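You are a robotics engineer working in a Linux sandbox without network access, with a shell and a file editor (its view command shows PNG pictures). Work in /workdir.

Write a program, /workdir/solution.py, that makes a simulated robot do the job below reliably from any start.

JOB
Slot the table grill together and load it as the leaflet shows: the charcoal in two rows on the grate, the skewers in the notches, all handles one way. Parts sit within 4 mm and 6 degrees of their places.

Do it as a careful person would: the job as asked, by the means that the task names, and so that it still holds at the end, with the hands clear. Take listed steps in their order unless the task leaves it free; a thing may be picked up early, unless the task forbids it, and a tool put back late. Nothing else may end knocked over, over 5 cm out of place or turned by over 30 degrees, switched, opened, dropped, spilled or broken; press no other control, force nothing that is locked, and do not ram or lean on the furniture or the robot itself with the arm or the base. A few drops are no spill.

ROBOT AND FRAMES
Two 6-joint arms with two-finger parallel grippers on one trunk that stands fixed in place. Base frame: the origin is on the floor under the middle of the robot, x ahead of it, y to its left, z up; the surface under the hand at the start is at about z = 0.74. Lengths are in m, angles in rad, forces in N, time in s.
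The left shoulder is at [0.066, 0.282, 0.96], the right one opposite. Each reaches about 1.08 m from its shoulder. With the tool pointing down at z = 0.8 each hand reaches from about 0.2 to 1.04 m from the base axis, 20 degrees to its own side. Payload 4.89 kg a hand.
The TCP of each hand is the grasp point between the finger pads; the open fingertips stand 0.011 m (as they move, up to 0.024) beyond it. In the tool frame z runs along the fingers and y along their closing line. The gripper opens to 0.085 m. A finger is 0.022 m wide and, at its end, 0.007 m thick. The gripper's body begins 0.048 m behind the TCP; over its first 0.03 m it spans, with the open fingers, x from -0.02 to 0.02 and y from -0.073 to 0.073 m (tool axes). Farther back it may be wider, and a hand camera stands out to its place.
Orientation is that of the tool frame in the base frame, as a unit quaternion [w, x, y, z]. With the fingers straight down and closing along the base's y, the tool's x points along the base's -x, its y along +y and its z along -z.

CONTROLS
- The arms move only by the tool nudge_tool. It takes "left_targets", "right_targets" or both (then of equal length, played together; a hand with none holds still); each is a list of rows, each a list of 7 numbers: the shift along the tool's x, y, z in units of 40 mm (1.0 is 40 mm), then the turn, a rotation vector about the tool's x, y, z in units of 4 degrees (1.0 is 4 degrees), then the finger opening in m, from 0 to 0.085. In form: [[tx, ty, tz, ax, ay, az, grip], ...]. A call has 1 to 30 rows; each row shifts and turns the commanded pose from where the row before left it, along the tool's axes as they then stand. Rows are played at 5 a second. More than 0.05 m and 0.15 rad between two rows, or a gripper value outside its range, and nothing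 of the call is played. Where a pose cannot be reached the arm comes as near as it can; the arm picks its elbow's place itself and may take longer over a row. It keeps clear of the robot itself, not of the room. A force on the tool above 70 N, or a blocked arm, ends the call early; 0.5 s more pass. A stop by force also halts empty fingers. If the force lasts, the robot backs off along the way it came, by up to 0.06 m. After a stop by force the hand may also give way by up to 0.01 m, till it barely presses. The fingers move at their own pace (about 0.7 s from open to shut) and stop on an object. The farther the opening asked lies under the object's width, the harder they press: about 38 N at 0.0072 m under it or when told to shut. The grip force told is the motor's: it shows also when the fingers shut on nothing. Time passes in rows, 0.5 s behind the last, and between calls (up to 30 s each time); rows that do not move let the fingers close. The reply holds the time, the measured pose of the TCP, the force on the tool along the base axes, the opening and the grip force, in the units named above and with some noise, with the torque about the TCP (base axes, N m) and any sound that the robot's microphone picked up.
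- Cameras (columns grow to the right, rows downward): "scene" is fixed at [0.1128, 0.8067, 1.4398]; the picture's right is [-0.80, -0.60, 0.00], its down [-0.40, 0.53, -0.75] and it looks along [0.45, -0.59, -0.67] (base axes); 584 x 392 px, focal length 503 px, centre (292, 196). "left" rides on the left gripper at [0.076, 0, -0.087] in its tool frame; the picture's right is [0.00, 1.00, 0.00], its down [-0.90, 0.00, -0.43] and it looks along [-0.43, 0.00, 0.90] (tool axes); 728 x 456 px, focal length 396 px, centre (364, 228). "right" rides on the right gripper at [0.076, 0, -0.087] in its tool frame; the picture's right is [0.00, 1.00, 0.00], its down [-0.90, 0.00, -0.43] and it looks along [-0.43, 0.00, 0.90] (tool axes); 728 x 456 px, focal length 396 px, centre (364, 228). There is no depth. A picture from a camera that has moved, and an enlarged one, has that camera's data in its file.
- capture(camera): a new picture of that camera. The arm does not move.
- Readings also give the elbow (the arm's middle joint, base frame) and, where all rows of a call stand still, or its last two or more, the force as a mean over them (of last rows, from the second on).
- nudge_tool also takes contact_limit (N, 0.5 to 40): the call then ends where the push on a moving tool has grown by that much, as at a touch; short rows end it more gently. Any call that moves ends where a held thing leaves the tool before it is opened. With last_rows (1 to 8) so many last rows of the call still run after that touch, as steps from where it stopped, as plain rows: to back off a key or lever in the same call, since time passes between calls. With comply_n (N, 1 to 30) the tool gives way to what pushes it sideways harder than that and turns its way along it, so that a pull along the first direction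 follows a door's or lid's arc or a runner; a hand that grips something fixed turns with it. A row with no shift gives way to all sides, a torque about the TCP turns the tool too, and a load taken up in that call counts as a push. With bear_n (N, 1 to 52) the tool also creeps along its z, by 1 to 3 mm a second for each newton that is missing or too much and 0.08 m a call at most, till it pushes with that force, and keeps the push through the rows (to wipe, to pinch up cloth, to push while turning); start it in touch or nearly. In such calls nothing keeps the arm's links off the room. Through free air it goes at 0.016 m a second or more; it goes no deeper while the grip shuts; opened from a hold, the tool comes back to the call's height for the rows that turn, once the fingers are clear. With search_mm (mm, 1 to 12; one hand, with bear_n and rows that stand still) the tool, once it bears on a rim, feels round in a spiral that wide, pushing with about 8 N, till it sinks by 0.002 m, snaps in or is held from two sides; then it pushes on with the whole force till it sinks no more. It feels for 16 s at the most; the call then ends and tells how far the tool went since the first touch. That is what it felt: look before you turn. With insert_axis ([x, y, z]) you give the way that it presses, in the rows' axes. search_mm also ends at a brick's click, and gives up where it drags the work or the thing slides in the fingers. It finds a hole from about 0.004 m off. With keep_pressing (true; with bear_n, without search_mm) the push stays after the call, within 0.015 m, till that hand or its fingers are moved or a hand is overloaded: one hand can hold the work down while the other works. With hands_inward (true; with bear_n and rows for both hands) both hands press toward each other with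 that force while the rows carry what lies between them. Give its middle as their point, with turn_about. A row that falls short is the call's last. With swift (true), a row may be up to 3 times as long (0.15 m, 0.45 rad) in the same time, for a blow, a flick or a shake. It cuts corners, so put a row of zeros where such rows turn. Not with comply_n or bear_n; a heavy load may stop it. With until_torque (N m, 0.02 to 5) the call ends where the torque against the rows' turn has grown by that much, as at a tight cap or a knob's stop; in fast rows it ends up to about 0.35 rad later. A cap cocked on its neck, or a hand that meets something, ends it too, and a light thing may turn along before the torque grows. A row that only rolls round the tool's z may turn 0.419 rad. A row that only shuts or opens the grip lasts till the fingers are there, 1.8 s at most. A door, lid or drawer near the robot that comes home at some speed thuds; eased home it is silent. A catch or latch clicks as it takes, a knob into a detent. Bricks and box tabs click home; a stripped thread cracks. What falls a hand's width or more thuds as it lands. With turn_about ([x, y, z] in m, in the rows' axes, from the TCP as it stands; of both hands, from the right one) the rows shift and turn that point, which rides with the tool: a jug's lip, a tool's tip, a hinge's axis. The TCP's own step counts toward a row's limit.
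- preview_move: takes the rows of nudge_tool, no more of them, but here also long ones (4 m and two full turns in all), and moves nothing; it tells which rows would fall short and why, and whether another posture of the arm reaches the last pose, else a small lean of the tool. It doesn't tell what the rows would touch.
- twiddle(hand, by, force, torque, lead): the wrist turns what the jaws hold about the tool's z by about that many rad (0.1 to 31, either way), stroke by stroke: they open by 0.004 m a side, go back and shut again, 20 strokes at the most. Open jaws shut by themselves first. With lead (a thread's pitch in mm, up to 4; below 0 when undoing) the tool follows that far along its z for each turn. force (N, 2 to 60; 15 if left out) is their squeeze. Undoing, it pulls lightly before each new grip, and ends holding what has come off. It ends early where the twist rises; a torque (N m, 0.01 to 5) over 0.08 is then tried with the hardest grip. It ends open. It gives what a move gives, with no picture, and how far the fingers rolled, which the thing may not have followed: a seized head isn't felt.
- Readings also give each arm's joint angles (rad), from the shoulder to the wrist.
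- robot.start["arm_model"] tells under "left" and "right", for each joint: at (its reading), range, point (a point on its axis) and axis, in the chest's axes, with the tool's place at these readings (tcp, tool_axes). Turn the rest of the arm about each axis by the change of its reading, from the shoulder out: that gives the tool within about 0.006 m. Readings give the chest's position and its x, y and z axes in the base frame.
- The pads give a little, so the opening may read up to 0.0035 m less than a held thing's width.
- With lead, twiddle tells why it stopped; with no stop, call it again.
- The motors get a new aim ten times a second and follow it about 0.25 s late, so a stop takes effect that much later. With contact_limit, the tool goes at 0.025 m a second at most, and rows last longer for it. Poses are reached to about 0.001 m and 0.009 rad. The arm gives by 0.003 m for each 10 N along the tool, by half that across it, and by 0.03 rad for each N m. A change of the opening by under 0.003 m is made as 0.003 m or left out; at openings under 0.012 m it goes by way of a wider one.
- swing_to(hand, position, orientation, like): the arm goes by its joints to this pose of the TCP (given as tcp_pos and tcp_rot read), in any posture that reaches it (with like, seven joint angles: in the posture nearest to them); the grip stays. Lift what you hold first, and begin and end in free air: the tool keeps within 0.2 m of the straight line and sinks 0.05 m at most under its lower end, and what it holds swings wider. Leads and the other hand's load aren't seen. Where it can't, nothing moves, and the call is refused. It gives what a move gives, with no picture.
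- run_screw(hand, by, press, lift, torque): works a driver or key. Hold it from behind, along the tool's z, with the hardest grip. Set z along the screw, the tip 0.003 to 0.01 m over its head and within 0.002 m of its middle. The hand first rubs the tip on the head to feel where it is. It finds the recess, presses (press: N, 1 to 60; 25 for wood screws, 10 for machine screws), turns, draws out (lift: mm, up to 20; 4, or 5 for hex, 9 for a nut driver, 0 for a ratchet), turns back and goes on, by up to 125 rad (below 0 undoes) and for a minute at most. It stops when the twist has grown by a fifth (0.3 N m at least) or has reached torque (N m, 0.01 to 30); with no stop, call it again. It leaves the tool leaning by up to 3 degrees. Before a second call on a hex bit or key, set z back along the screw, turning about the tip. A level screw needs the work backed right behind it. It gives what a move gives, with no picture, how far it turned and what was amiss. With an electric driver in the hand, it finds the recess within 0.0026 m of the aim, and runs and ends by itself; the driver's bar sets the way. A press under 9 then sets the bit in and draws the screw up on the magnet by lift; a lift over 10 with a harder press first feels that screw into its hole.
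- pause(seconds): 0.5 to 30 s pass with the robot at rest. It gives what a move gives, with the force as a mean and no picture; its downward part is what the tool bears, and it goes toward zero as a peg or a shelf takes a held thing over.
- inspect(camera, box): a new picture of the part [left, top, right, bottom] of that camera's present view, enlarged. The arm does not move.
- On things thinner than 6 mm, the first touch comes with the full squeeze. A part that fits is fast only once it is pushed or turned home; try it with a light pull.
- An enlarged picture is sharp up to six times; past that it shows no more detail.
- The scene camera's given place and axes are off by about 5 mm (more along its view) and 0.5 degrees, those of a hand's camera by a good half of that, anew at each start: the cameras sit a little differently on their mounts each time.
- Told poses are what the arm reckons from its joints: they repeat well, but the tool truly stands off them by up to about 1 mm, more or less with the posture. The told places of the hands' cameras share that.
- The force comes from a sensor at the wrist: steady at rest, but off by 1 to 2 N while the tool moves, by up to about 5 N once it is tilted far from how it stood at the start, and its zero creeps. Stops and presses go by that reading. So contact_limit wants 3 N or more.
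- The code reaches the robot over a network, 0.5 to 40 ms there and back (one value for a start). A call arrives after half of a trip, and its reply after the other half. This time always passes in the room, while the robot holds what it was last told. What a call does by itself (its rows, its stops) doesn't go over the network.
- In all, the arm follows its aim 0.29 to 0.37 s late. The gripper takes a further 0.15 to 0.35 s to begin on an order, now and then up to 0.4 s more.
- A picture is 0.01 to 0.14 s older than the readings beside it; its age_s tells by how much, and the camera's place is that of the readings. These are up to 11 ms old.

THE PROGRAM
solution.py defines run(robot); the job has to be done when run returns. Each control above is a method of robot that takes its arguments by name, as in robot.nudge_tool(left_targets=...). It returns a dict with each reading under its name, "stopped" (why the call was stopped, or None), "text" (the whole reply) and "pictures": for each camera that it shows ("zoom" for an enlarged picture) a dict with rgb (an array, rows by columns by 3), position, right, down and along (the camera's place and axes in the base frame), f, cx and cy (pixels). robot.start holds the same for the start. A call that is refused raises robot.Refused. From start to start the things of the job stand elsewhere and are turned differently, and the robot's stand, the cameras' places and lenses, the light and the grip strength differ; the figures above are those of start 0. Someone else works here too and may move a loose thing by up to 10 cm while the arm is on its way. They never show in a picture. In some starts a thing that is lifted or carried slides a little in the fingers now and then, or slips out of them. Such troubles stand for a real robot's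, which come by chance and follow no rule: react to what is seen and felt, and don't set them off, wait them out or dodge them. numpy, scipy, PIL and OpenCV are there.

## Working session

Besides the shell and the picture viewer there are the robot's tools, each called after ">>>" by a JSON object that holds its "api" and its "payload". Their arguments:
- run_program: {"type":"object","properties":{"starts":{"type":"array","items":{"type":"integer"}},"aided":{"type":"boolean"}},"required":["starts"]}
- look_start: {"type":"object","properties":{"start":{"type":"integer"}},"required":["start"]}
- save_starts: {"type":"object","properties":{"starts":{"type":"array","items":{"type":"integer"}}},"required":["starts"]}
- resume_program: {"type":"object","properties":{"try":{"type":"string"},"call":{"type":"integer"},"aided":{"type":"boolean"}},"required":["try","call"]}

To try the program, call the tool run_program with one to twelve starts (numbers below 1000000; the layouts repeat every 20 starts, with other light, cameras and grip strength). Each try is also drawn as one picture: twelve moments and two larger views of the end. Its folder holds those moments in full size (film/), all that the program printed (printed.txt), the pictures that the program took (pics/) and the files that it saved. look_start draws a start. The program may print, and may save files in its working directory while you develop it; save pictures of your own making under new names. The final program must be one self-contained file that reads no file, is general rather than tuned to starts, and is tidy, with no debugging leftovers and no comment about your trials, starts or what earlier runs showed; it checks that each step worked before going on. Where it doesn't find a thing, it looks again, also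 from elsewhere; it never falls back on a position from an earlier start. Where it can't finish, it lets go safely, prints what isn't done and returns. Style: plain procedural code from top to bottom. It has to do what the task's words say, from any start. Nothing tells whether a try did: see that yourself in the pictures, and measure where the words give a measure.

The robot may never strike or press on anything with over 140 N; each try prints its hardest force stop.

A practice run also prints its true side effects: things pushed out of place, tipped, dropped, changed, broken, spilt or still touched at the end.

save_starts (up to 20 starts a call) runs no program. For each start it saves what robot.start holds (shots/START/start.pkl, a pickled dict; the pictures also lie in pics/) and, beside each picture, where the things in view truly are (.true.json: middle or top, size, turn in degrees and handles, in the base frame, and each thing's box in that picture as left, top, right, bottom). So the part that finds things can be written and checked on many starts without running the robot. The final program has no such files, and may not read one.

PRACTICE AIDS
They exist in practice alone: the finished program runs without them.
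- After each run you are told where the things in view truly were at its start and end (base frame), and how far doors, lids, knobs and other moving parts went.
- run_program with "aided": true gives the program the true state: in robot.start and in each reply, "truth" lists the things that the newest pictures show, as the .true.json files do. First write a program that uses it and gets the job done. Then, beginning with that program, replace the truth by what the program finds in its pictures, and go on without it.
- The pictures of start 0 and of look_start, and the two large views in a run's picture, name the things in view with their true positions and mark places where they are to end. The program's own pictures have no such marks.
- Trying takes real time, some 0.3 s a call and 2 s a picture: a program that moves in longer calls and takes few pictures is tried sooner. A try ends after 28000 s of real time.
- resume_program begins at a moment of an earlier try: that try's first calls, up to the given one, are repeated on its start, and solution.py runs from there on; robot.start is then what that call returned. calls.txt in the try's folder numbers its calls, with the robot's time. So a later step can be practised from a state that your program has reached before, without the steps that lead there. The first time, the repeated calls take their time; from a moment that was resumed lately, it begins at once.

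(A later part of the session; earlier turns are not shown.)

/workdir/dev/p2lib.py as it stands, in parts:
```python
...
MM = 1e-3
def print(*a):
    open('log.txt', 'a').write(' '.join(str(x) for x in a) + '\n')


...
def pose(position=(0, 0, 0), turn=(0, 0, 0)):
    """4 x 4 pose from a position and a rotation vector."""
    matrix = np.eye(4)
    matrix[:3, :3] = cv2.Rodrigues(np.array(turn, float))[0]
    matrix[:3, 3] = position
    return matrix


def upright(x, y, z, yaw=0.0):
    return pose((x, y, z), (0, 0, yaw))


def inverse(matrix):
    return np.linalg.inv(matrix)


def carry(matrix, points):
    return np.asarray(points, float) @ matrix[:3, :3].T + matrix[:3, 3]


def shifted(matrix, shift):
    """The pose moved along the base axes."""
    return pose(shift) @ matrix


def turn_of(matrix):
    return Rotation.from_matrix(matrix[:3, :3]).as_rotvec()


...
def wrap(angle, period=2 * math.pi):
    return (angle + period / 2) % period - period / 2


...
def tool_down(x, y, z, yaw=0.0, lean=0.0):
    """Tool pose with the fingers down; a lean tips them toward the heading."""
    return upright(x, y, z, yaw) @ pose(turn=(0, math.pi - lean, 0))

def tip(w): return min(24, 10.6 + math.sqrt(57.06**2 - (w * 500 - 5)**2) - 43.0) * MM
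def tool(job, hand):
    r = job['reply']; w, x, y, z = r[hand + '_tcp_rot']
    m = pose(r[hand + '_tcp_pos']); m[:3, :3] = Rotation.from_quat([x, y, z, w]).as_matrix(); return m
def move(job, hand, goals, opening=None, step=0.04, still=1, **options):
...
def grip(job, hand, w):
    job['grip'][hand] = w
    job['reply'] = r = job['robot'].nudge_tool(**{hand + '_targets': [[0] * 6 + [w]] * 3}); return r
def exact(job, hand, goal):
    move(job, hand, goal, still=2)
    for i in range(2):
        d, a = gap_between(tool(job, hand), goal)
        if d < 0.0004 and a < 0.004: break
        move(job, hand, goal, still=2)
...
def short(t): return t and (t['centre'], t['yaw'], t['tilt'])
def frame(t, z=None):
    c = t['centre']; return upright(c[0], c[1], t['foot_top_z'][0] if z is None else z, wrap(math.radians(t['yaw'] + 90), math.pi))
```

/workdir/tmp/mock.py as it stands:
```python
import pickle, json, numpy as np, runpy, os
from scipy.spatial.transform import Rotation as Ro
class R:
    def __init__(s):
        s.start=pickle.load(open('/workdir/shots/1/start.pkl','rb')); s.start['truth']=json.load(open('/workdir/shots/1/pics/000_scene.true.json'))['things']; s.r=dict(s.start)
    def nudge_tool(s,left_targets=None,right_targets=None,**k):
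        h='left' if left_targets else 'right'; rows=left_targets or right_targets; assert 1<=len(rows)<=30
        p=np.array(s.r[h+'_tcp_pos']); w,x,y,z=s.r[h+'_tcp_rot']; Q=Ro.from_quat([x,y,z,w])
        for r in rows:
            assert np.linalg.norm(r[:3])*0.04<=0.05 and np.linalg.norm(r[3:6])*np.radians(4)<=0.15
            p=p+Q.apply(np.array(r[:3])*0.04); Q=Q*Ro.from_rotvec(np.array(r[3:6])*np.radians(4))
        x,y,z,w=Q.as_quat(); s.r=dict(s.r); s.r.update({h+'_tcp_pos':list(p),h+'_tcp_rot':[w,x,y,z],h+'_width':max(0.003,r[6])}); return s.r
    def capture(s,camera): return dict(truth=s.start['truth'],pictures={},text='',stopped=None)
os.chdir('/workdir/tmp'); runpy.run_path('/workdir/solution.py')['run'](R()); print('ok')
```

```bash
cd /workdir
cat > dev/c1body.py <<'E'
def snap(job, hand, tag, box=None):
    r = job['robot'].inspect(camera=hand, box=box) if box else job['robot'].capture(camera=hand)
    p = dict(next(iter(r['pictures'].values()))); job['n'] = job.get('n', 0) + 1
    p.update(tag=tag, hand=hand, truth=r['truth'], reading={k: v for k, v in job['reply'].items() if k not in ('pictures', 'text', 'truth')}, zoom=bool(box))
    pickle.dump(p, open('%03d_%s.pkl' % (job['n'], tag), 'wb')); job['T'] = r['truth']; return r['truth']
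def near(T, name, c):
    T = [t for t in T if t['name'] == name]
    return min(T, key=lambda t: np.linalg.norm(np.array(t['centre'])[:2] - np.array(c)[:2])) if T else None
def go(job, hand, goal, opening=None, top=0.95):
    here = tool(job, hand); way = []
    if np.linalg.norm((goal - here)[:2, 3]) > 0.06:
        if here[2, 3] < top: way.append(shifted(here, (0, 0, top - here[2, 3])))
        if goal[2, 3] < top: way.append(shifted(goal, (0, 0, top - goal[2, 3])))
    return move(job, hand, way + [goal], opening, still=3)
def feel(job, hand, D, hi, lo):
    r = move(job, hand, shifted(D, (0, 0, hi)), step=0.005, still=4); f0, t0 = np.array(r[hand + '_force']), np.array(r[hand + '_torque']); out = []
    z = hi
    while z > lo:
        z -= 0.001; r = move(job, hand, shifted(D, (0, 0, z)), still=3)
        df = np.array(r[hand + '_force']) - f0; dt = D[:3, :3].T @ (np.array(r[hand + '_torque']) - t0)
        e = inverse(D) @ tool(job, hand)
        out.append('%.1f/%.1f x%.1f r%.2f f%.1f t%.2f' % (z / MM, -e[2, 3] / MM, e[0, 3] / MM, math.degrees(turn_of(e)[1]), df[2], dt[1]))
        if df[2] > 1.0: print('   feel', out[-3:]); return dt[1]
    print('   feel', out[-2:]); return None
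def transfer(job, hand, name, tag, t0, hold, w0, target, w1, fr=frame, lift=0.13, limit=12, shut=0.0, hover=0.025, plate=False):
    for attempt in range(2):
        G = fr(t0) @ hold
        if plate:
            c = t0['centre']; go(job, hand, tool_down(c[0] - 0.05, c[1], 0.97), w0); snap(job, hand, tag + '_front')
        go(job, hand, shifted(G, (0, 0, 0.13)), w0)
        t = near(snap(job, hand, tag + '_far'), name, t0['centre']) or t0
        if t['tilt'] > 8 and name != 'beef skewer': print(name, 'tilted', short(t)); return
        if np.linalg.norm(np.subtract(t['centre'], t0['centre'])) > 0.002: print('  MOVED', name, short(t0), short(t))
        P = fr(t); G = P @ hold; move(job, hand, shifted(G, (0, 0, 0.13)), still=0)
        exact(job, hand, shifted(G, (0, 0, 0.055))); t0 = near(snap(job, hand, tag + '_near'), name, t['centre']) or t
        if np.linalg.norm(np.subtract(t['centre'], t0['centre'])) > 0.002: print('  MOVED late', name, short(t), short(t0)); continue
        r = move(job, hand, G, step=0.012, contact_limit=6)
        if r['stopped']: move(job, hand, shifted(G, (0, 0, 0.10))); t0 = near(snap(job, hand, tag + '_hit'), name, t['centre']) or t; continue
        r = grip(job, hand, shut); wd = r[hand + '_width']; H = inverse(tool(job, hand)) @ P
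        if not tag.startswith('cube') or tag in ('cube0', 'cube1'): snap(job, hand, tag + '_gripped')
        top = max(P[2, 3], target[2, 3]) + lift
        r = move(job, hand, [shifted(G, (0, 0, 0.02)), shifted(G, (0, 0, top - P[2, 3]))], step=0.02, still=3)
        T = snap(job, hand, tag + '_lifted'); u = near(T, name, t['centre'])
        if r[hand + '_width'] < 0.001 or (name == 'beef skewer' and (r[hand + '_width'] < 0.011 or u and u['tilt'] > 12)):
            print(name, 'LOST at lift', short(t), '->', short(u), r[hand + '_width'])
            if name == 'beef skewer':
                for k in range(2): move(job, hand, shifted(tool(job, hand), (0, 0, 0.04)), still=3); snap(job, hand, tag + '_hang')
                return
            t0 = u or t; continue
        break
    else: return
    D = target @ inverse(H)
    r = move(job, hand, shifted(D, (0, 0, top - target[2, 3])), still=3)
    if not tag.startswith('cube') or tag in ('cube0', 'cube5'): snap(job, hand, tag + '_carried')
    exact(job, hand, shifted(D, (0, 0, hover))); snap(job, hand, tag + '_over')
    if job['reply'][hand + '_width'] < 0.001: print(name, 'LOST over'); move(job, hand, shifted(tool(job, hand), (0, 0, 0.10))); return
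    if name == 'green end plate':
        snap(job, hand, tag + '_overzoom', [273, 20, 455, 134])
        for k in range(4):
            side = feel(job, hand, D, 0.016, 0.0095)
            if side is None: break
            move(job, hand, shifted(D, (0, 0, 0.016))); D = D @ pose((math.copysign(0.0008, side), 0, 0))
    r = move(job, hand, shifted(D, (0, 0, -0.002)), step=0.004, still=0, contact_limit=limit)
    dz = (tool(job, hand)[2, 3] - D[2, 3]) / MM
    grip(job, hand, w1); move(job, hand, shifted(tool(job, hand), (0, 0, 0.11)), still=3)
    u = near(snap(job, hand, tag + '_placed'), name, target[:3, 3])
    print(tag, 'w %.1f dz %.1f' % (wd / MM, dz), u and (np.round(carry(inverse(job['B']), u['centre']) / MM, 1).tolist(), u['yaw'], u['tilt']), 'T %.0f' % r['clock'])
def run(robot):
    job = dict(robot=robot, reply=robot.start, grip=dict(left=0.085, right=0.085))
    T = robot.start['truth']; by = lambda n: [t for t in T if t['name'] == n]
    tb = by('grill base')[0]; B = job['B'] = frame(tb); bx, by_ = B[:2, 3]; park = dict(left=tool_down(0.42, 0.48, 1.06), right=tool_down(0.42, -0.48, 1.06))
    sk = by('beef skewer')
    move(job, 'left', park['left'])
    for hand, spots in (('right', [(0.42, -0.42), (0.62, -0.42), (0.78, -0.25), (0.62, -0.14), (0.42, -0.14)]), ('left', [(0.42, 0.36), (0.62, 0.36), (0.78, 0.25), (0.62, 0.08), (0.42, 0.08)])):
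        for x, y in spots:
            move(job, hand, tool_down(x, y, 1.06), still=3); sk += [t for t in snap(job, hand, 'survey') if t['name'] == 'beef skewer']
        for dx, dy, z, yaw in ((0.01, 0, 0.94, 0), (-0.01, 0.12, 1.04, 0), (-0.01, -0.12, 1.04, 0), (0, -0.035, 1.04, 90), (0, -0.06, 0.87, 90), (0, 0, 1.0, 0), (0, 0.035, 1.04, -90), (0, 0.06, 0.87, -90)):
            move(job, hand, B @ tool_down(dx, dy, z - B[2, 3], math.radians(yaw)), still=3)
            if z != 1.0: snap(job, hand, 'calib')
        move(job, hand, [shifted(tool(job, hand), (0, 0, 0.17)), park[hand]])
    hand = 'left'
    for k, (t, s) in enumerate(zip(sorted(by('green end plate'), key=lambda t: t['centre'][0]), (-1, 1))):
        transfer(job, hand, 'green end plate', 'end%d' % k, t, tool_down(0, 0, 0.085 - 0.025 + tip(0.003), math.pi / 2), 0.022, B @ upright(0, s * 0.112, 0.010, -math.pi / 2), 0.022, lift=0.11, hover=0.02, plate=True)
    def overview(tag):
        for dx, dy, z, yaw in ((0.0, 0, 0.98, 0), (-0.08, 0, 0.96, 0)):
            go(job, hand, B @ tool_down(dx, dy, z - B[2, 3], math.radians(yaw))); snap(job, hand, tag)
    overview('ends_done')
    transfer(job, hand, 'ash pan', 'pan', by('ash pan')[0], tool_down(-0.0415, 0, 0.007 + tip(0.002), math.pi / 2), 0.02, B @ upright(0, 0, 0.010), 0.014)
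    transfer(job, hand, 'fire grate', 'grate', by('fire grate')[0], tool_down(0, 0, 0.0165 + tip(0.072), math.pi / 2), 0.085, B @ upright(0, 0, 0.012), 0.085)
    overview('grate_done')
    cf = lambda t: upright(*t['centre'][:2], t['centre'][2] - 0.0123, wrap(math.radians(t['yaw']), math.pi / 2))
    for k, (t, (x, y)) in enumerate(zip(by('charcoal cube'), [(x, y) for x in (18, -18) for y in (-64.5, 64.5, -21.5, 21.5)])):
        transfer(job, hand, 'charcoal cube', 'cube%d' % k, t, tool_down(0, 0, 0.016 + tip(0.025)), 0.040, B @ upright(x * MM, y * MM, 0.0355), 0.029, fr=cf, lift=0.09, limit=5)
    overview('cubes_done')
    for k, (t, s) in enumerate(zip(sorted(by('notched side plate'), key=lambda t: t['centre'][0]), (1, -1))):
        transfer(job, hand, 'notched side plate', 'side%d' % k, t, tool_down(0, 0, 0.075 - 0.025 + tip(0.003), math.pi / 2), 0.022, B @ upright(s * 0.05, 0, 0.030), 0.022, lift=0.10, limit=20, hover=0.072, plate=True)
    overview('sides_done')
    go(job, 'left', park['left']); hand = 'right'
    def sf(t): return upright(*t['centre'], wrap(math.radians(t['yaw'] + 90)) if t['tilt'] < 90 else wrap(math.radians(t['yaw'] - 90))) @ pose((0.024, 0, 0))
    for y in (-0.30, -0.42):
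        go(job, hand, tool_down(bx - 0.06, by_ + y, 0.99), 0.028); snap(job, hand, 'platter')
    if sk and sk[0]['centre'][2] > 0.758 and abs(sk[0]['yaw'] + 90) < 10:
        transfer(job, hand, 'beef skewer', 'skewer', sk[0], tool_down(-0.098, 0, -0.009 + tip(0.014)), 0.028, B @ upright(0, 0.090, 0.095), 0.024, fr=sf, lift=0.05, limit=4, shut=0.0075)
        if job['reply']['right_width'] > 0.02: overview('skewer_done')
    elif sk:
        print('stray', sk[0]); c = sk[0]['centre']
        for yaw in (0, 90):
            go(job, hand, tool_down(c[0], c[1], 0.95, math.radians(yaw))); snap(job, hand, 'stray')
E
cat dev/p2lib.py dev/c1body.py > solution.py
python - <<'E'
s=open('/workdir/tmp/mock.py').read()
s=s.replace("def capture(s,camera): return dict(truth=s.start['truth'],pictures={},text='',stopped=None)","def capture(s,camera,box=None): return dict(truth=s.start['truth'],pictures={'a':{}},text='',stopped=None)\n    inspect=capture")
s=s.replace("os.chdir('/workdir/tmp')","os.makedirs('/tmp/mock',exist_ok=True); os.chdir('/tmp/mock')")
open('/workdir/tmp/mock.py','w').write(s)
E
rm -rf /tmp/mock; python tmp/mock.py && ls /tmp/mock | wc -l && tail -5 /tmp/mock/log.txt
```

```text
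ok
134
cube6 w 3.0 dz -2.0 ([-133.7, -39.7, 16.0], -86.0, 0) T 0
cube7 w 3.0 dz -2.0 ([-135.7, 16.3, 16.0], -93.0, 0) T 0
side0 w 3.0 dz -2.0 ([62.6, 300.4, 49.0], -90.0, 0) T 0
side1 w 3.0 dz -2.0 ([62.6, 300.4, 49.0], -90.0, 0) T 0
beef skewer LOST at lift ([0.565, -0.215, 0.76], -90.0, 0) -> ([0.565, -0.215, 0.76], -90.0, 0) 0.0075
```

>>> {"api": "run_program", "payload": {"starts": [100,102,103,105,107,108,109,110,113,115,116,119], "aided": true}}

```text
start 100: the program ran to its end; ended at 578 s after 422 calls; force stops 0; side effects: none; picture: runs/011_start100/film.png
truly, at the start (base frame, m): grill base middle [0.601, 0.127, 0.753], turned -87.0 degrees; green end plate middle [0.64, 0.44, 0.794], turned -91.0 degrees; notched side plate middle [0.708, 0.439, 0.789], turned -91.0 degrees; green end plate middle [0.606, 0.441, 0.794], turned -91.0 degrees; notched side plate middle [0.674, 0.439, 0.789], turned -91.0 degrees; ash pan middle [0.539, 0.442, 0.758], turned -91.0 degrees; fire grate middle [0.436, 0.444, 0.771], turned -91.0 degrees; charcoal cube middle [0.451, 0.267, 0.752], turned -69.0 degrees; charcoal cube middle [0.424, 0.158, 0.756], turned -88.0 degrees; charcoal cube middle [0.424, 0.102, 0.756], turned -92.0 degrees; charcoal cube middle [0.382, -0.124, 0.752], turned 117.0 degrees; charcoal cube middle [0.373, 0.215, 0.752], turned -129.0 degrees; charcoal cube middle [0.474, 0.158, 0.756], turned -93.0 degrees; charcoal cube middle [0.474, 0.102, 0.756], turned -86.0 degrees; charcoal cube middle [0.371, 0.047, 0.752], turned 161.0 degrees; beef skewer middle [0.588, -0.063, 0.76], turned -93.0 degrees
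truly, at the end (base frame, m): grill base middle [0.601, 0.127, 0.753], turned -87.0 degrees; green end plate middle [0.594, 0.239, 0.792], turned -177.0 degrees; notched side plate middle [0.55, 0.124, 0.807], turned -87.0 degrees; green end plate middle [0.605, 0.015, 0.792], turned -177.0 degrees; notched side plate middle [0.65, 0.129, 0.807], turned -87.0 degrees; ash pan middle [0.6, 0.127, 0.76], turned -87.0 degrees; fire grate middle [0.601, 0.13, 0.777], turned -87.0 degrees; charcoal cube middle [0.621, 0.067, 0.788], turned -87.0 degrees; charcoal cube middle [0.615, 0.194, 0.788], turned -87.0 degrees; charcoal cube middle [0.619, 0.108, 0.788], turned -87.0 degrees; charcoal cube middle [0.618, 0.151, 0.788], turned 93.0 degrees; charcoal cube middle [0.585, 0.063, 0.788], turned -87.0 degrees; charcoal cube middle [0.58, 0.192, 0.788], turned -87.0 degrees; charcoal cube middle [0.584, 0.105, 0.788], turned -87.0 degrees; charcoal cube middle [0.582, 0.148, 0.788], turned -177.0 degrees; beef skewer middle [0.572, 0.216, 0.835], turned -87.0 degrees

start 102: the program ran to its end; ended at 580 s after 419 calls; force stops 0; side effects: none; picture: runs/011_start102/film.png
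truly, at the start (base frame, m): grill base middle [0.659, 0.13, 0.753], turned -90.0 degrees; green end plate middle [0.698, 0.435, 0.794], turned -90.0 degrees; notched side plate middle [0.766, 0.435, 0.789], turned -90.0 degrees; green end plate middle [0.664, 0.435, 0.794], turned -90.0 degrees; notched side plate middle [0.732, 0.435, 0.789], turned -90.0 degrees; ash pan middle [0.597, 0.435, 0.758], turned -90.0 degrees; fire grate middle [0.494, 0.435, 0.771], turned -90.0 degrees; charcoal cube middle [0.559, 0.265, 0.752], turned 94.0 degrees; charcoal cube middle [0.474, 0.158, 0.756], turned -88.0 degrees; charcoal cube middle [0.474, 0.102, 0.756], turned -92.0 degrees; charcoal cube middle [0.427, -0.016, 0.752], turned 94.0 degrees; charcoal cube middle [0.771, 0.091, 0.752], turned -21.0 degrees; charcoal cube middle [0.524, 0.158, 0.756], turned -93.0 degrees; charcoal cube middle [0.524, 0.102, 0.756], turned -86.0 degrees; charcoal cube middle [0.425, 0.242, 0.752], turned 1.0 degrees; beef skewer middle [0.619, -0.07, 0.76], turned -89.0 degrees
truly, at the end (base frame, m): grill base middle [0.659, 0.13, 0.753], turned -90.0 degrees; green end plate middle [0.66, 0.242, 0.792], turned -180.0 degrees; notched side plate middle [0.609, 0.13, 0.807], turned -90.0 degrees; green end plate middle [0.659, 0.018, 0.792], turned -180.0 degrees; notched side plate middle [0.71, 0.13, 0.807], turned -90.0 degrees; ash pan middle [0.659, 0.13, 0.76], turned -90.0 degrees; fire grate middle [0.66, 0.128, 0.777], turned -90.0 degrees; charcoal cube middle [0.677, 0.066, 0.788], turned 90.0 degrees; charcoal cube middle [0.677, 0.195, 0.788], turned -90.0 degrees; charcoal cube middle [0.677, 0.109, 0.788], turned -90.0 degrees; charcoal cube middle [0.677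, 0.153, 0.788], turned 90.0 degrees; charcoal cube middle [0.641, 0.067, 0.788], turned 0.0 degrees; charcoal cube middle [0.641, 0.196, 0.788], turned -91.0 degrees; charcoal cube middle [0.64, 0.109, 0.788], turned -90.0 degrees; charcoal cube middle [0.64, 0.152, 0.788], turned 0.0 degrees; beef skewer middle [0.635, 0.22, 0.835], turned -90.0 degrees

start 103: the program ran to its end; ended at 629 s after 457 calls; force stops 0; side effects: none; picture: runs/011_start103/film.png
truly, at the start (base frame, m): grill base middle [0.611, -0.016, 0.753], turned -85.0 degrees; green end plate middle [0.645, 0.289, 0.794], turned -88.0 degrees; notched side plate middle [0.713, 0.292, 0.789], turned -88.0 degrees; green end plate middle [0.611, 0.288, 0.794], turned -88.0 degrees; notched side plate middle [0.679, 0.291, 0.789], turned -88.0 degrees; ash pan middle [0.544, 0.286, 0.758], turned -88.0 degrees; fire grate middle [0.428, 0.327, 0.771], turned 94.0 degrees; charcoal cube middle [0.439, 0.117, 0.752], turned 2.0 degrees; charcoal cube middle [0.427, 0.006, 0.756], turned -89.0 degrees; charcoal cube middle [0.426, -0.05, 0.756], turned -93.0 degrees; charcoal cube middle [0.425, -0.106, 0.756], turned -86.0 degrees; charcoal cube middle [0.478, 0.062, 0.756], turned -90.0 degrees; charcoal cube middle [0.477, 0.006, 0.756], turned -94.0 degrees; charcoal cube middle [0.476, -0.05, 0.756], turned -87.0 degrees; charcoal cube middle [0.389, -0.179, 0.752], turned 88.0 degrees; beef skewer middle [0.565, -0.215, 0.76], turned -90.0 degrees
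truly, at the end (base frame, m): grill base middle [0.611, -0.016, 0.753], turned -85.0 degrees; green end plate middle [0.605, 0.096, 0.799], turned -175.0 degrees; notched side plate middle [0.563, -0.02, 0.809], turned -85.0 degrees; green end plate middle [0.624, -0.128, 0.799], turned -175.0 degrees; notched side plate middle [0.662, -0.012, 0.818], turned -85.0 degrees; ash pan middle [0.61, -0.016, 0.76], turned -85.0 degrees; fire grate middle [0.612, -0.02, 0.777], turned 95.0 degrees; charcoal cube middle [0.634, -0.081, 0.788], turned 5.0 degrees; charcoal cube middle [0.623, 0.051, 0.788], turned -85.0 degrees; charcoal cube middle [0.631, -0.036, 0.788], turned -85.0 degrees; charcoal cube middle [0.627, 0.007, 0.788], turned -85.0 degrees; charcoal cube middle [0.599, -0.082, 0.788], turned -85.0 degrees; charcoal cube middle [0.588, 0.047, 0.788], turned -86.0 degrees; charcoal cube middle [0.595, -0.039, 0.788], turned -85.0 degrees; charcoal cube middle [0.591, 0.004, 0.788], turned 95.0 degrees; beef skewer middle [0.58, 0.071, 0.839], turned -85.0 degrees

start 105: the program ran to its end; ended at 433 s after 454 calls; force stops 7, the hardest at 103 N; side effects: none; picture: runs/011_start105/film.png
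truly, at the start (base frame, m): grill base middle [0.765, 0.086, 0.753], turned -88.0 degrees; green end plate middle [0.798, 0.385, 0.794], turned -90.0 degrees; notched side plate middle [0.866, 0.385, 0.789], turned -90.0 degrees; green end plate middle [0.764, 0.385, 0.794], turned -90.0 degrees; notched side plate middle [0.832, 0.385, 0.789], turned -90.0 degrees; ash pan middle [0.697, 0.385, 0.758], turned -90.0 degrees; fire grate middle [0.594, 0.385, 0.771], turned -90.0 degrees; charcoal cube middle [0.569, -0.012, 0.756], turned 37.0 degrees; charcoal cube middle [0.576, 0.108, 0.756], turned -89.0 degrees; charcoal cube middle [0.575, 0.052, 0.756], turned -93.0 degrees; charcoal cube middle [0.525, 0.111, 0.752], turned -46.0 degrees; charcoal cube middle [0.527, 0.216, 0.752], turned 93.0 degrees; charcoal cube middle [0.626, 0.108, 0.756], turned -94.0 degrees; charcoal cube middle [0.625, 0.052, 0.756], turned -87.0 degrees; charcoal cube middle [0.625, -0.004, 0.756], turned -91.0 degrees; beef skewer middle [0.725, -0.115, 0.76], turned -93.0 degrees
truly, at the end (base frame, m): grill base middle [0.765, 0.086, 0.753], turned -88.0 degrees; green end plate middle [0.767, 0.196, 0.799], turned -178.0 degrees; notched side plate middle [0.791, 0.286, 0.809], turned -82.0 degrees; green end plate middle [0.763, 0.283, 0.761], turned -121.0 degrees; notched side plate middle [0.773, 0.284, 0.806], turned -111.0 degrees; ash pan middle [0.661, 0.311, 0.758], turned -100.0 degrees; fire grate middle [0.64, 0.221, 0.774], turned -102.0 degrees; charcoal cube middle [0.569, -0.012, 0.756], turned 37.0 degrees; charcoal cube middle [0.574, 0.108, 0.756], turned -90.0 degrees; charcoal cube middle [0.575, 0.052, 0.756], turned -93.0 degrees; charcoal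 cube middle [0.604, 0.099, 0.756], turned -173.0 degrees; charcoal cube middle [0.627, 0.191, 0.785], turned -65.0 degrees; charcoal cube middle [0.637, 0.107, 0.756], turned -96.0 degrees; charcoal cube middle [0.625, 0.052, 0.756], turned -87.0 degrees; charcoal cube middle [0.625, -0.004, 0.756], turned -91.0 degrees; beef skewer middle [0.674, 0.271, 0.786], turned 122.0 degrees

start 107: the program ran to its end; ended at 573 s after 423 calls; force stops 0; side effects: none; picture: runs/011_start107/film.png
truly, at the start (base frame, m): grill base middle [0.722, -0.021, 0.753], turned -98.0 degrees; green end plate middle [0.748, 0.285, 0.794], turned -90.0 degrees; notched side plate middle [0.816, 0.285, 0.789], turned -90.0 degrees; green end plate middle [0.714, 0.285, 0.794], turned -90.0 degrees; notched side plate middle [0.782, 0.285, 0.789], turned -90.0 degrees; ash pan middle [0.647, 0.285, 0.758], turned -90.0 degrees; fire grate middle [0.544, 0.285, 0.771], turned -90.0 degrees; charcoal cube middle [0.488, -0.259, 0.752], turned -71.0 degrees; charcoal cube middle [0.524, 0.008, 0.756], turned -88.0 degrees; charcoal cube middle [0.524, -0.048, 0.756], turned -92.0 degrees; charcoal cube middle [0.571, 0.076, 0.756], turned 84.0 degrees; charcoal cube middle [0.567, -0.09, 0.756], turned 115.0 degrees; charcoal cube middle [0.574, 0.008, 0.756], turned -93.0 degrees; charcoal cube middle [0.574, -0.048, 0.756], turned -86.0 degrees; charcoal cube middle [0.478, -0.019, 0.752], turned 161.0 degrees; beef skewer middle [0.665, -0.215, 0.76], turned -90.0 degrees
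truly, at the end (base frame, m): grill base middle [0.722, -0.021, 0.753], turned -98.0 degrees; green end plate middle [0.738, 0.089, 0.792], turned 172.0 degrees; notched side plate middle [0.672, -0.015, 0.807], turned -98.0 degrees; green end plate middle [0.706, -0.133, 0.792], turned 172.0 degrees; notched side plate middle [0.771, -0.029, 0.807], turned -98.0 degrees; ash pan middle [0.721, -0.021, 0.76], turned -98.0 degrees; fire grate middle [0.543, 0.285, 0.771], turned -89.0 degrees; charcoal cube middle [0.732, -0.091, 0.766], turned -84.0 degrees; charcoal cube middle [0.748, 0.036, 0.766], turned -84.0 degrees; charcoal cube middle [0.736, -0.047, 0.766], turned -98.0 degrees; charcoal cube middle [0.744, -0.004, 0.766], turned 82.0 degrees; charcoal cube middle [0.698, -0.084, 0.766], turned 81.0 degrees; charcoal cube middle [0.709, 0.049, 0.766], turned -99.0 degrees; charcoal cube middle [0.701, -0.038, 0.766], turned -99.0 degrees; charcoal cube middle [0.704, 0.003, 0.766], turned -172.0 degrees; beef skewer middle [0.712, 0.071, 0.835], turned -98.0 degrees

start 108: the program ran to its end; ended at 570 s after 403 calls; force stops 0; side effects: none; picture: runs/011_start108/film.png
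truly, at the start (base frame, m): grill base middle [0.661, 0.025, 0.753], turned -91.0 degrees; green end plate middle [0.698, 0.335, 0.794], turned -90.0 degrees; notched side plate middle [0.766, 0.335, 0.789], turned -90.0 degrees; green end plate middle [0.664, 0.335, 0.794], turned -90.0 degrees; notched side plate middle [0.732, 0.335, 0.789], turned -90.0 degrees; ash pan middle [0.597, 0.335, 0.758], turned -90.0 degrees; fire grate middle [0.494, 0.335, 0.771], turned -90.0 degrees; charcoal cube middle [0.518, 0.108, 0.756], turned 23.0 degrees; charcoal cube middle [0.474, 0.058, 0.756], turned -88.0 degrees; charcoal cube middle [0.474, 0.002, 0.756], turned -92.0 degrees; charcoal cube middle [0.474, -0.054, 0.756], turned -85.0 degrees; charcoal cube middle [0.425, 0.144, 0.752], turned 8.0 degrees; charcoal cube middle [0.524, 0.058, 0.756], turned -93.0 degrees; charcoal cube middle [0.524, 0.002, 0.756], turned -86.0 degrees; charcoal cube middle [0.442, -0.122, 0.752], turned 111.0 degrees; beef skewer middle [0.42, -0.296, 0.752], turned -179.0 degrees
truly, at the end (base frame, m): grill base middle [0.661, 0.025, 0.753], turned -91.0 degrees; green end plate middle [0.663, 0.137, 0.793], turned 179.0 degrees; notched side plate middle [0.611, 0.026, 0.807], turned -91.0 degrees; green end plate middle [0.66, -0.087, 0.793], turned 179.0 degrees; notched side plate middle [0.712, 0.024, 0.807], turned -91.0 degrees; ash pan middle [0.66, 0.024, 0.76], turned -91.0 degrees; fire grate middle [0.661, 0.022, 0.777], turned -91.0 degrees; charcoal cube middle [0.678, -0.042, 0.788], turned -1.0 degrees; charcoal cube middle [0.681, 0.089, 0.788], turned -91.0 degrees; charcoal cube middle [0.679, 0.004, 0.788], turned -91.0 degrees; charcoal cube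 middle [0.68, 0.046, 0.788], turned -91.0 degrees; charcoal cube middle [0.642, -0.039, 0.788], turned -1.0 degrees; charcoal cube middle [0.644, 0.09, 0.788], turned -91.0 degrees; charcoal cube middle [0.642, 0.004, 0.788], turned -91.0 degrees; charcoal cube middle [0.644, 0.046, 0.788], turned 89.0 degrees; beef skewer middle [0.42, -0.296, 0.752], turned -179.0 degrees

start 109: the program ran to its end; ended at 601 s after 427 calls; force stops 0; side effects: none; picture: runs/011_start109/film.png
truly, at the start (base frame, m): grill base middle [0.61, -0.017, 0.753], turned -92.0 degrees; green end plate middle [0.648, 0.285, 0.794], turned -90.0 degrees; notched side plate middle [0.716, 0.285, 0.789], turned -90.0 degrees; green end plate middle [0.614, 0.285, 0.794], turned -90.0 degrees; notched side plate middle [0.682, 0.285, 0.789], turned -90.0 degrees; ash pan middle [0.547, 0.285, 0.758], turned -90.0 degrees; fire grate middle [0.444, 0.285, 0.771], turned -90.0 degrees; charcoal cube middle [0.376, -0.129, 0.752], turned -161.0 degrees; charcoal cube middle [0.424, 0.008, 0.756], turned -88.0 degrees; charcoal cube middle [0.424, -0.048, 0.756], turned -92.0 degrees; charcoal cube middle [0.373, -0.035, 0.752], turned -70.0 degrees; charcoal cube middle [0.736, 0.001, 0.752], turned 38.0 degrees; charcoal cube middle [0.474, 0.008, 0.756], turned -93.0 degrees; charcoal cube middle [0.474, -0.048, 0.756], turned -86.0 degrees; charcoal cube middle [0.388, -0.182, 0.752], turned 180.0 degrees; beef skewer middle [0.562, -0.219, 0.76], turned -89.0 degrees
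truly, at the end (base frame, m): grill base middle [0.61, -0.017, 0.753], turned -92.0 degrees; green end plate middle [0.614, 0.095, 0.792], turned 178.0 degrees; notched side plate middle [0.56, -0.015, 0.807], turned -92.0 degrees; green end plate middle [0.606, -0.129, 0.792], turned 178.0 degrees; notched side plate middle [0.661, -0.019, 0.807], turned -92.0 degrees; ash pan middle [0.61, -0.017, 0.76], turned -92.0 degrees; fire grate middle [0.61, -0.013, 0.777], turned -92.0 degrees; charcoal cube middle [0.627, -0.079, 0.788], turned 178.0 degrees; charcoal cube middle [0.63, 0.049, 0.788], turned -92.0 degrees; charcoal cube middle [0.628, -0.039, 0.788], turned -92.0 degrees; charcoal cube middle [0.629, 0.005, 0.788], turned -92.0 degrees; charcoal cube middle [0.589, -0.081, 0.788], turned -2.0 degrees; charcoal cube middle [0.594, 0.048, 0.788], turned -92.0 degrees; charcoal cube middle [0.591, -0.038, 0.788], turned -92.0 degrees; charcoal cube middle [0.593, 0.005, 0.788], turned 178.0 degrees; beef skewer middle [0.589, 0.074, 0.835], turned -92.0 degrees

start 110: the program ran to its end; ended at 593 s after 439 calls; force stops 0; side effects: grill skewer broken; picture: runs/011_start110/film.png
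truly, at the start (base frame, m): grill base middle [0.659, -0.02, 0.753], turned -90.0 degrees; green end plate middle [0.698, 0.285, 0.794], turned -90.0 degrees; notched side plate middle [0.766, 0.285, 0.789], turned -90.0 degrees; green end plate middle [0.664, 0.285, 0.794], turned -90.0 degrees; notched side plate middle [0.732, 0.285, 0.789], turned -90.0 degrees; ash pan middle [0.597, 0.285, 0.758], turned -90.0 degrees; fire grate middle [0.494, 0.285, 0.771], turned -90.0 degrees; charcoal cube middle [0.419, -0.155, 0.752], turned -106.0 degrees; charcoal cube middle [0.469, 0.002, 0.756], turned -76.0 degrees; charcoal cube middle [0.48, -0.052, 0.756], turned -80.0 degrees; charcoal cube middle [0.442, -0.26, 0.752], turned -72.0 degrees; charcoal cube middle [0.556, 0.112, 0.752], turned 161.0 degrees; charcoal cube middle [0.518, 0.013, 0.756], turned -81.0 degrees; charcoal cube middle [0.529, -0.042, 0.756], turned -74.0 degrees; charcoal cube middle [0.773, 0.071, 0.752], turned -158.0 degrees; beef skewer middle [0.624, -0.218, 0.76], turned -88.0 degrees
truly, at the end (base frame, m): grill base middle [0.688, 0.123, 0.753], turned -107.0 degrees; green end plate middle [0.722, 0.231, 0.793], turned 163.0 degrees; notched side plate middle [0.644, 0.144, 0.835], turned -107.0 degrees; green end plate middle [0.659, 0.017, 0.799], turned 163.0 degrees; notched side plate middle [0.738, 0.113, 0.825], turned -107.0 degrees; ash pan middle [0.687, 0.121, 0.76], turned -107.0 degrees; fire grate middle [0.687, 0.118, 0.777], turned -107.0 degrees; charcoal cube middle [0.685, 0.052, 0.788], turned -107.0 degrees; charcoal cube middle [0.721, 0.176, 0.788], turned -106.0 degrees; charcoal cube middle [0.697, 0.093, 0.788], turned -106.0 degrees; charcoal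 cube middle [0.708, 0.134, 0.788], turned -107.0 degrees; charcoal cube middle [0.689, 0.188, 0.788], turned -108.0 degrees; charcoal cube middle [0.663, 0.106, 0.788], turned -107.0 degrees; charcoal cube middle [0.675, 0.146, 0.788], turned 163.0 degrees; beef skewer middle [0.597, -0.003, 0.805], turned -86.0 degrees; beef skewer middle [0.625, -0.262, 0.76], turned -88.0 degrees

start 113: the program ran to its end; ended at 584 s after 436 calls; force stops 0; side effects: none; picture: runs/011_start113/film.png
truly, at the start (base frame, m): grill base middle [0.672, -0.017, 0.753], turned -96.0 degrees; green end plate middle [0.691, 0.291, 0.794], turned -95.0 degrees; notched side plate middle [0.759, 0.286, 0.789], turned -95.0 degrees; green end plate middle [0.657, 0.294, 0.794], turned -95.0 degrees; notched side plate middle [0.725, 0.289, 0.789], turned -95.0 degrees; ash pan middle [0.59, 0.299, 0.758], turned -95.0 degrees; fire grate middle [0.491, 0.381, 0.767], turned 91.0 degrees; charcoal cube middle [0.474, 0.064, 0.756], turned -95.0 degrees; charcoal cube middle [0.474, 0.008, 0.756], turned -88.0 degrees; charcoal cube middle [0.474, -0.048, 0.756], turned -92.0 degrees; charcoal cube middle [0.422, -0.08, 0.752], turned 54.0 degrees; charcoal cube middle [0.424, 0.056, 0.752], turned -128.0 degrees; charcoal cube middle [0.524, 0.008, 0.756], turned -93.0 degrees; charcoal cube middle [0.524, -0.048, 0.756], turned -86.0 degrees; charcoal cube middle [0.525, -0.088, 0.756], turned -86.0 degrees; beef skewer middle [0.636, -0.219, 0.76], turned -94.0 degrees
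truly, at the end (base frame, m): grill base middle [0.672, -0.017, 0.753], turned -96.0 degrees; green end plate middle [0.681, 0.093, 0.799], turned 174.0 degrees; notched side plate middle [0.622, -0.014, 0.817], turned -96.0 degrees; green end plate middle [0.661, -0.13, 0.793], turned 174.0 degrees; notched side plate middle [0.722, -0.027, 0.828], turned -96.0 degrees; ash pan middle [0.59, 0.299, 0.758], turned -95.0 degrees; fire grate middle [0.671, -0.02, 0.773], turned 84.0 degrees; charcoal cube middle [0.683, -0.085, 0.784], turned -96.0 degrees; charcoal cube middle [0.696, 0.043, 0.784], turned -95.0 degrees; charcoal cube middle [0.687, -0.041, 0.784], turned -97.0 degrees; charcoal cube middle [0.692, 0.0, 0.784], turned 84.0 degrees; charcoal cube middle [0.647, -0.081, 0.784], turned -96.0 degrees; charcoal cube middle [0.661, 0.05, 0.784], turned -96.0 degrees; charcoal cube middle [0.524, -0.048, 0.756], turned -86.0 degrees; charcoal cube middle [0.525, -0.088, 0.756], turned -86.0 degrees; beef skewer middle [0.656, 0.072, 0.855], turned -99.0 degrees

start 115: the program ran to its end; ended at 629 s after 449 calls; force stops 0; side effects: none; picture: runs/011_start115/film.png
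truly, at the start (base frame, m): grill base middle [0.619, 0.022, 0.753], turned -93.0 degrees; green end plate middle [0.648, 0.335, 0.794], turned -90.0 degrees; notched side plate middle [0.716, 0.335, 0.789], turned -90.0 degrees; green end plate middle [0.614, 0.335, 0.794], turned -90.0 degrees; notched side plate middle [0.682, 0.335, 0.789], turned -90.0 degrees; ash pan middle [0.547, 0.335, 0.758], turned -90.0 degrees; fire grate middle [0.418, 0.248, 0.767], turned 81.0 degrees; charcoal cube middle [0.369, -0.064, 0.752], turned 90.0 degrees; charcoal cube middle [0.424, 0.058, 0.756], turned -88.0 degrees; charcoal cube middle [0.424, 0.002, 0.756], turned -92.0 degrees; charcoal cube middle [0.424, -0.054, 0.756], turned -85.0 degrees; charcoal cube middle [0.448, 0.111, 0.756], turned 94.0 degrees; charcoal cube middle [0.474, 0.058, 0.756], turned -93.0 degrees; charcoal cube middle [0.474, 0.002, 0.756], turned -86.0 degrees; charcoal cube middle [0.47, -0.043, 0.756], turned 83.0 degrees; beef skewer middle [0.565, -0.165, 0.76], turned -90.0 degrees
truly, at the end (base frame, m): grill base middle [0.619, 0.022, 0.753], turned -93.0 degrees; green end plate middle [0.622, 0.134, 0.799], turned 177.0 degrees; notched side plate middle [0.568, 0.025, 0.818], turned -93.0 degrees; green end plate middle [0.61, -0.09, 0.799], turned 177.0 degrees; notched side plate middle [0.668, 0.019, 0.809], turned -93.0 degrees; ash pan middle [0.618, 0.023, 0.76], turned -93.0 degrees; fire grate middle [0.619, 0.024, 0.777], turned 87.0 degrees; charcoal cube middle [0.633, -0.04, 0.788], turned 87.0 degrees; charcoal cube middle [0.64, 0.092, 0.788], turned -93.0 degrees; charcoal cube middle [0.636, 0.002, 0.788], turned -93.0 degrees; charcoal cube middle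 [0.638, 0.045, 0.788], turned -93.0 degrees; charcoal cube middle [0.598, -0.04, 0.788], turned 87.0 degrees; charcoal cube middle [0.604, 0.091, 0.788], turned -93.0 degrees; charcoal cube middle [0.6, 0.003, 0.788], turned -94.0 degrees; charcoal cube middle [0.601, 0.046, 0.788], turned 88.0 degrees; beef skewer middle [0.6, 0.113, 0.844], turned -94.0 degrees

start 116: the program ran to its end; ended at 626 s after 461 calls; force stops 0; side effects: none; picture: runs/011_start116/film.png
truly, at the start (base frame, m): grill base middle [0.606, -0.029, 0.753], turned -91.0 degrees; green end plate middle [0.648, 0.285, 0.794], turned -90.0 degrees; notched side plate middle [0.716, 0.285, 0.789], turned -90.0 degrees; green end plate middle [0.614, 0.285, 0.794], turned -90.0 degrees; notched side plate middle [0.682, 0.285, 0.789], turned -90.0 degrees; ash pan middle [0.547, 0.285, 0.758], turned -90.0 degrees; fire grate middle [0.444, 0.285, 0.771], turned -90.0 degrees; charcoal cube middle [0.424, 0.064, 0.756], turned -95.0 degrees; charcoal cube middle [0.424, 0.008, 0.756], turned -88.0 degrees; charcoal cube middle [0.424, -0.048, 0.756], turned -92.0 degrees; charcoal cube middle [0.377, -0.061, 0.752], turned -17.0 degrees; charcoal cube middle [0.782, 0.203, 0.752], turned -12.0 degrees; charcoal cube middle [0.474, 0.008, 0.756], turned -93.0 degrees; charcoal cube middle [0.474, -0.048, 0.756], turned -86.0 degrees; charcoal cube middle [0.73, -0.015, 0.752], turned -119.0 degrees; beef skewer middle [0.545, -0.217, 0.76], turned -90.0 degrees
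truly, at the end (base frame, m): grill base middle [0.606, -0.029, 0.753], turned -91.0 degrees; green end plate middle [0.61, 0.084, 0.799], turned 179.0 degrees; notched side plate middle [0.557, -0.027, 0.809], turned -91.0 degrees; green end plate middle [0.607, -0.141, 0.799], turned 179.0 degrees; notched side plate middle [0.656, -0.029, 0.818], turned -91.0 degrees; ash pan middle [0.606, -0.028, 0.76], turned -91.0 degrees; fire grate middle [0.605, -0.029, 0.777], turned -91.0 degrees; charcoal cube middle [0.624, -0.093, 0.788], turned -91.0 degrees; charcoal cube middle [0.625, 0.036, 0.788], turned -91.0 degrees; charcoal cube middle [0.624, -0.052, 0.788], turned -91.0 degrees; charcoal cube middle [0.624, -0.008, 0.788], turned -1.0 degrees; charcoal cube middle [0.587, -0.094, 0.788], turned -1.0 degrees; charcoal cube middle [0.59, 0.036, 0.788], turned -90.0 degrees; charcoal cube middle [0.588, -0.051, 0.788], turned -91.0 degrees; charcoal cube middle [0.589, -0.007, 0.788], turned -91.0 degrees; beef skewer middle [0.584, 0.062, 0.839], turned -91.0 degrees

start 119: the program ran to its end; ended at 528 s after 434 calls; force stops 19, the hardest at 114 N; side effects: none; picture: runs/011_start119/film.png
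truly, at the start (base frame, m): grill base middle [0.751, 0.087, 0.753], turned -92.0 degrees; green end plate middle [0.798, 0.385, 0.794], turned -90.0 degrees; notched side plate middle [0.866, 0.385, 0.789], turned -90.0 degrees; green end plate middle [0.764, 0.385, 0.794], turned -90.0 degrees; notched side plate middle [0.832, 0.385, 0.789], turned -90.0 degrees; ash pan middle [0.697, 0.385, 0.758], turned -90.0 degrees; fire grate middle [0.596, 0.408, 0.771], turned -93.0 degrees; charcoal cube middle [0.525, 0.213, 0.752], turned 47.0 degrees; charcoal cube middle [0.574, 0.108, 0.756], turned -88.0 degrees; charcoal cube middle [0.574, 0.052, 0.756], turned -92.0 degrees; charcoal cube middle [0.635, -0.005, 0.756], turned 113.0 degrees; charcoal cube middle [0.569, -0.018, 0.756], turned 7.0 degrees; charcoal cube middle [0.624, 0.108, 0.756], turned -93.0 degrees; charcoal cube middle [0.624, 0.052, 0.756], turned -86.0 degrees; charcoal cube middle [0.874, 0.145, 0.752], turned 168.0 degrees; beef skewer middle [0.72, -0.101, 0.76], turned -89.0 degrees
truly, at the end (base frame, m): grill base middle [0.751, 0.087, 0.753], turned -92.0 degrees; green end plate middle [0.752, 0.2, 0.799], turned 178.0 degrees; notched side plate middle [0.7, 0.09, 0.817], turned -92.0 degrees; green end plate middle [0.735, 0.119, 0.76], turned -132.0 degrees; notched side plate middle [0.908, 0.053, 0.761], turned -89.0 degrees; ash pan middle [0.768, 0.083, 0.771], turned -92.0 degrees; fire grate middle [0.807, 0.089, 0.783], turned -110.0 degrees; charcoal cube middle [0.664, 0.048, 0.758], turned 0.0 degrees; charcoal cube middle [0.694, 0.037, 0.765], turned -96.0 degrees; charcoal cube middle [0.855, -0.034, 0.752], turned 38.0 degrees; charcoal cube middle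 [0.834, -0.001, 0.759], turned 178.0 degrees; charcoal cube middle [0.764, 0.15, 0.782], turned -94.0 degrees; charcoal cube middle [0.752, 0.066, 0.782], turned -109.0 degrees; charcoal cube middle [0.75, 0.113, 0.781], turned 165.0 degrees; beef skewer middle [0.749, 0.177, 0.823], turned -135.0 degrees; beef skewer middle [0.721, -0.145, 0.76], turned -89.0 degrees
```

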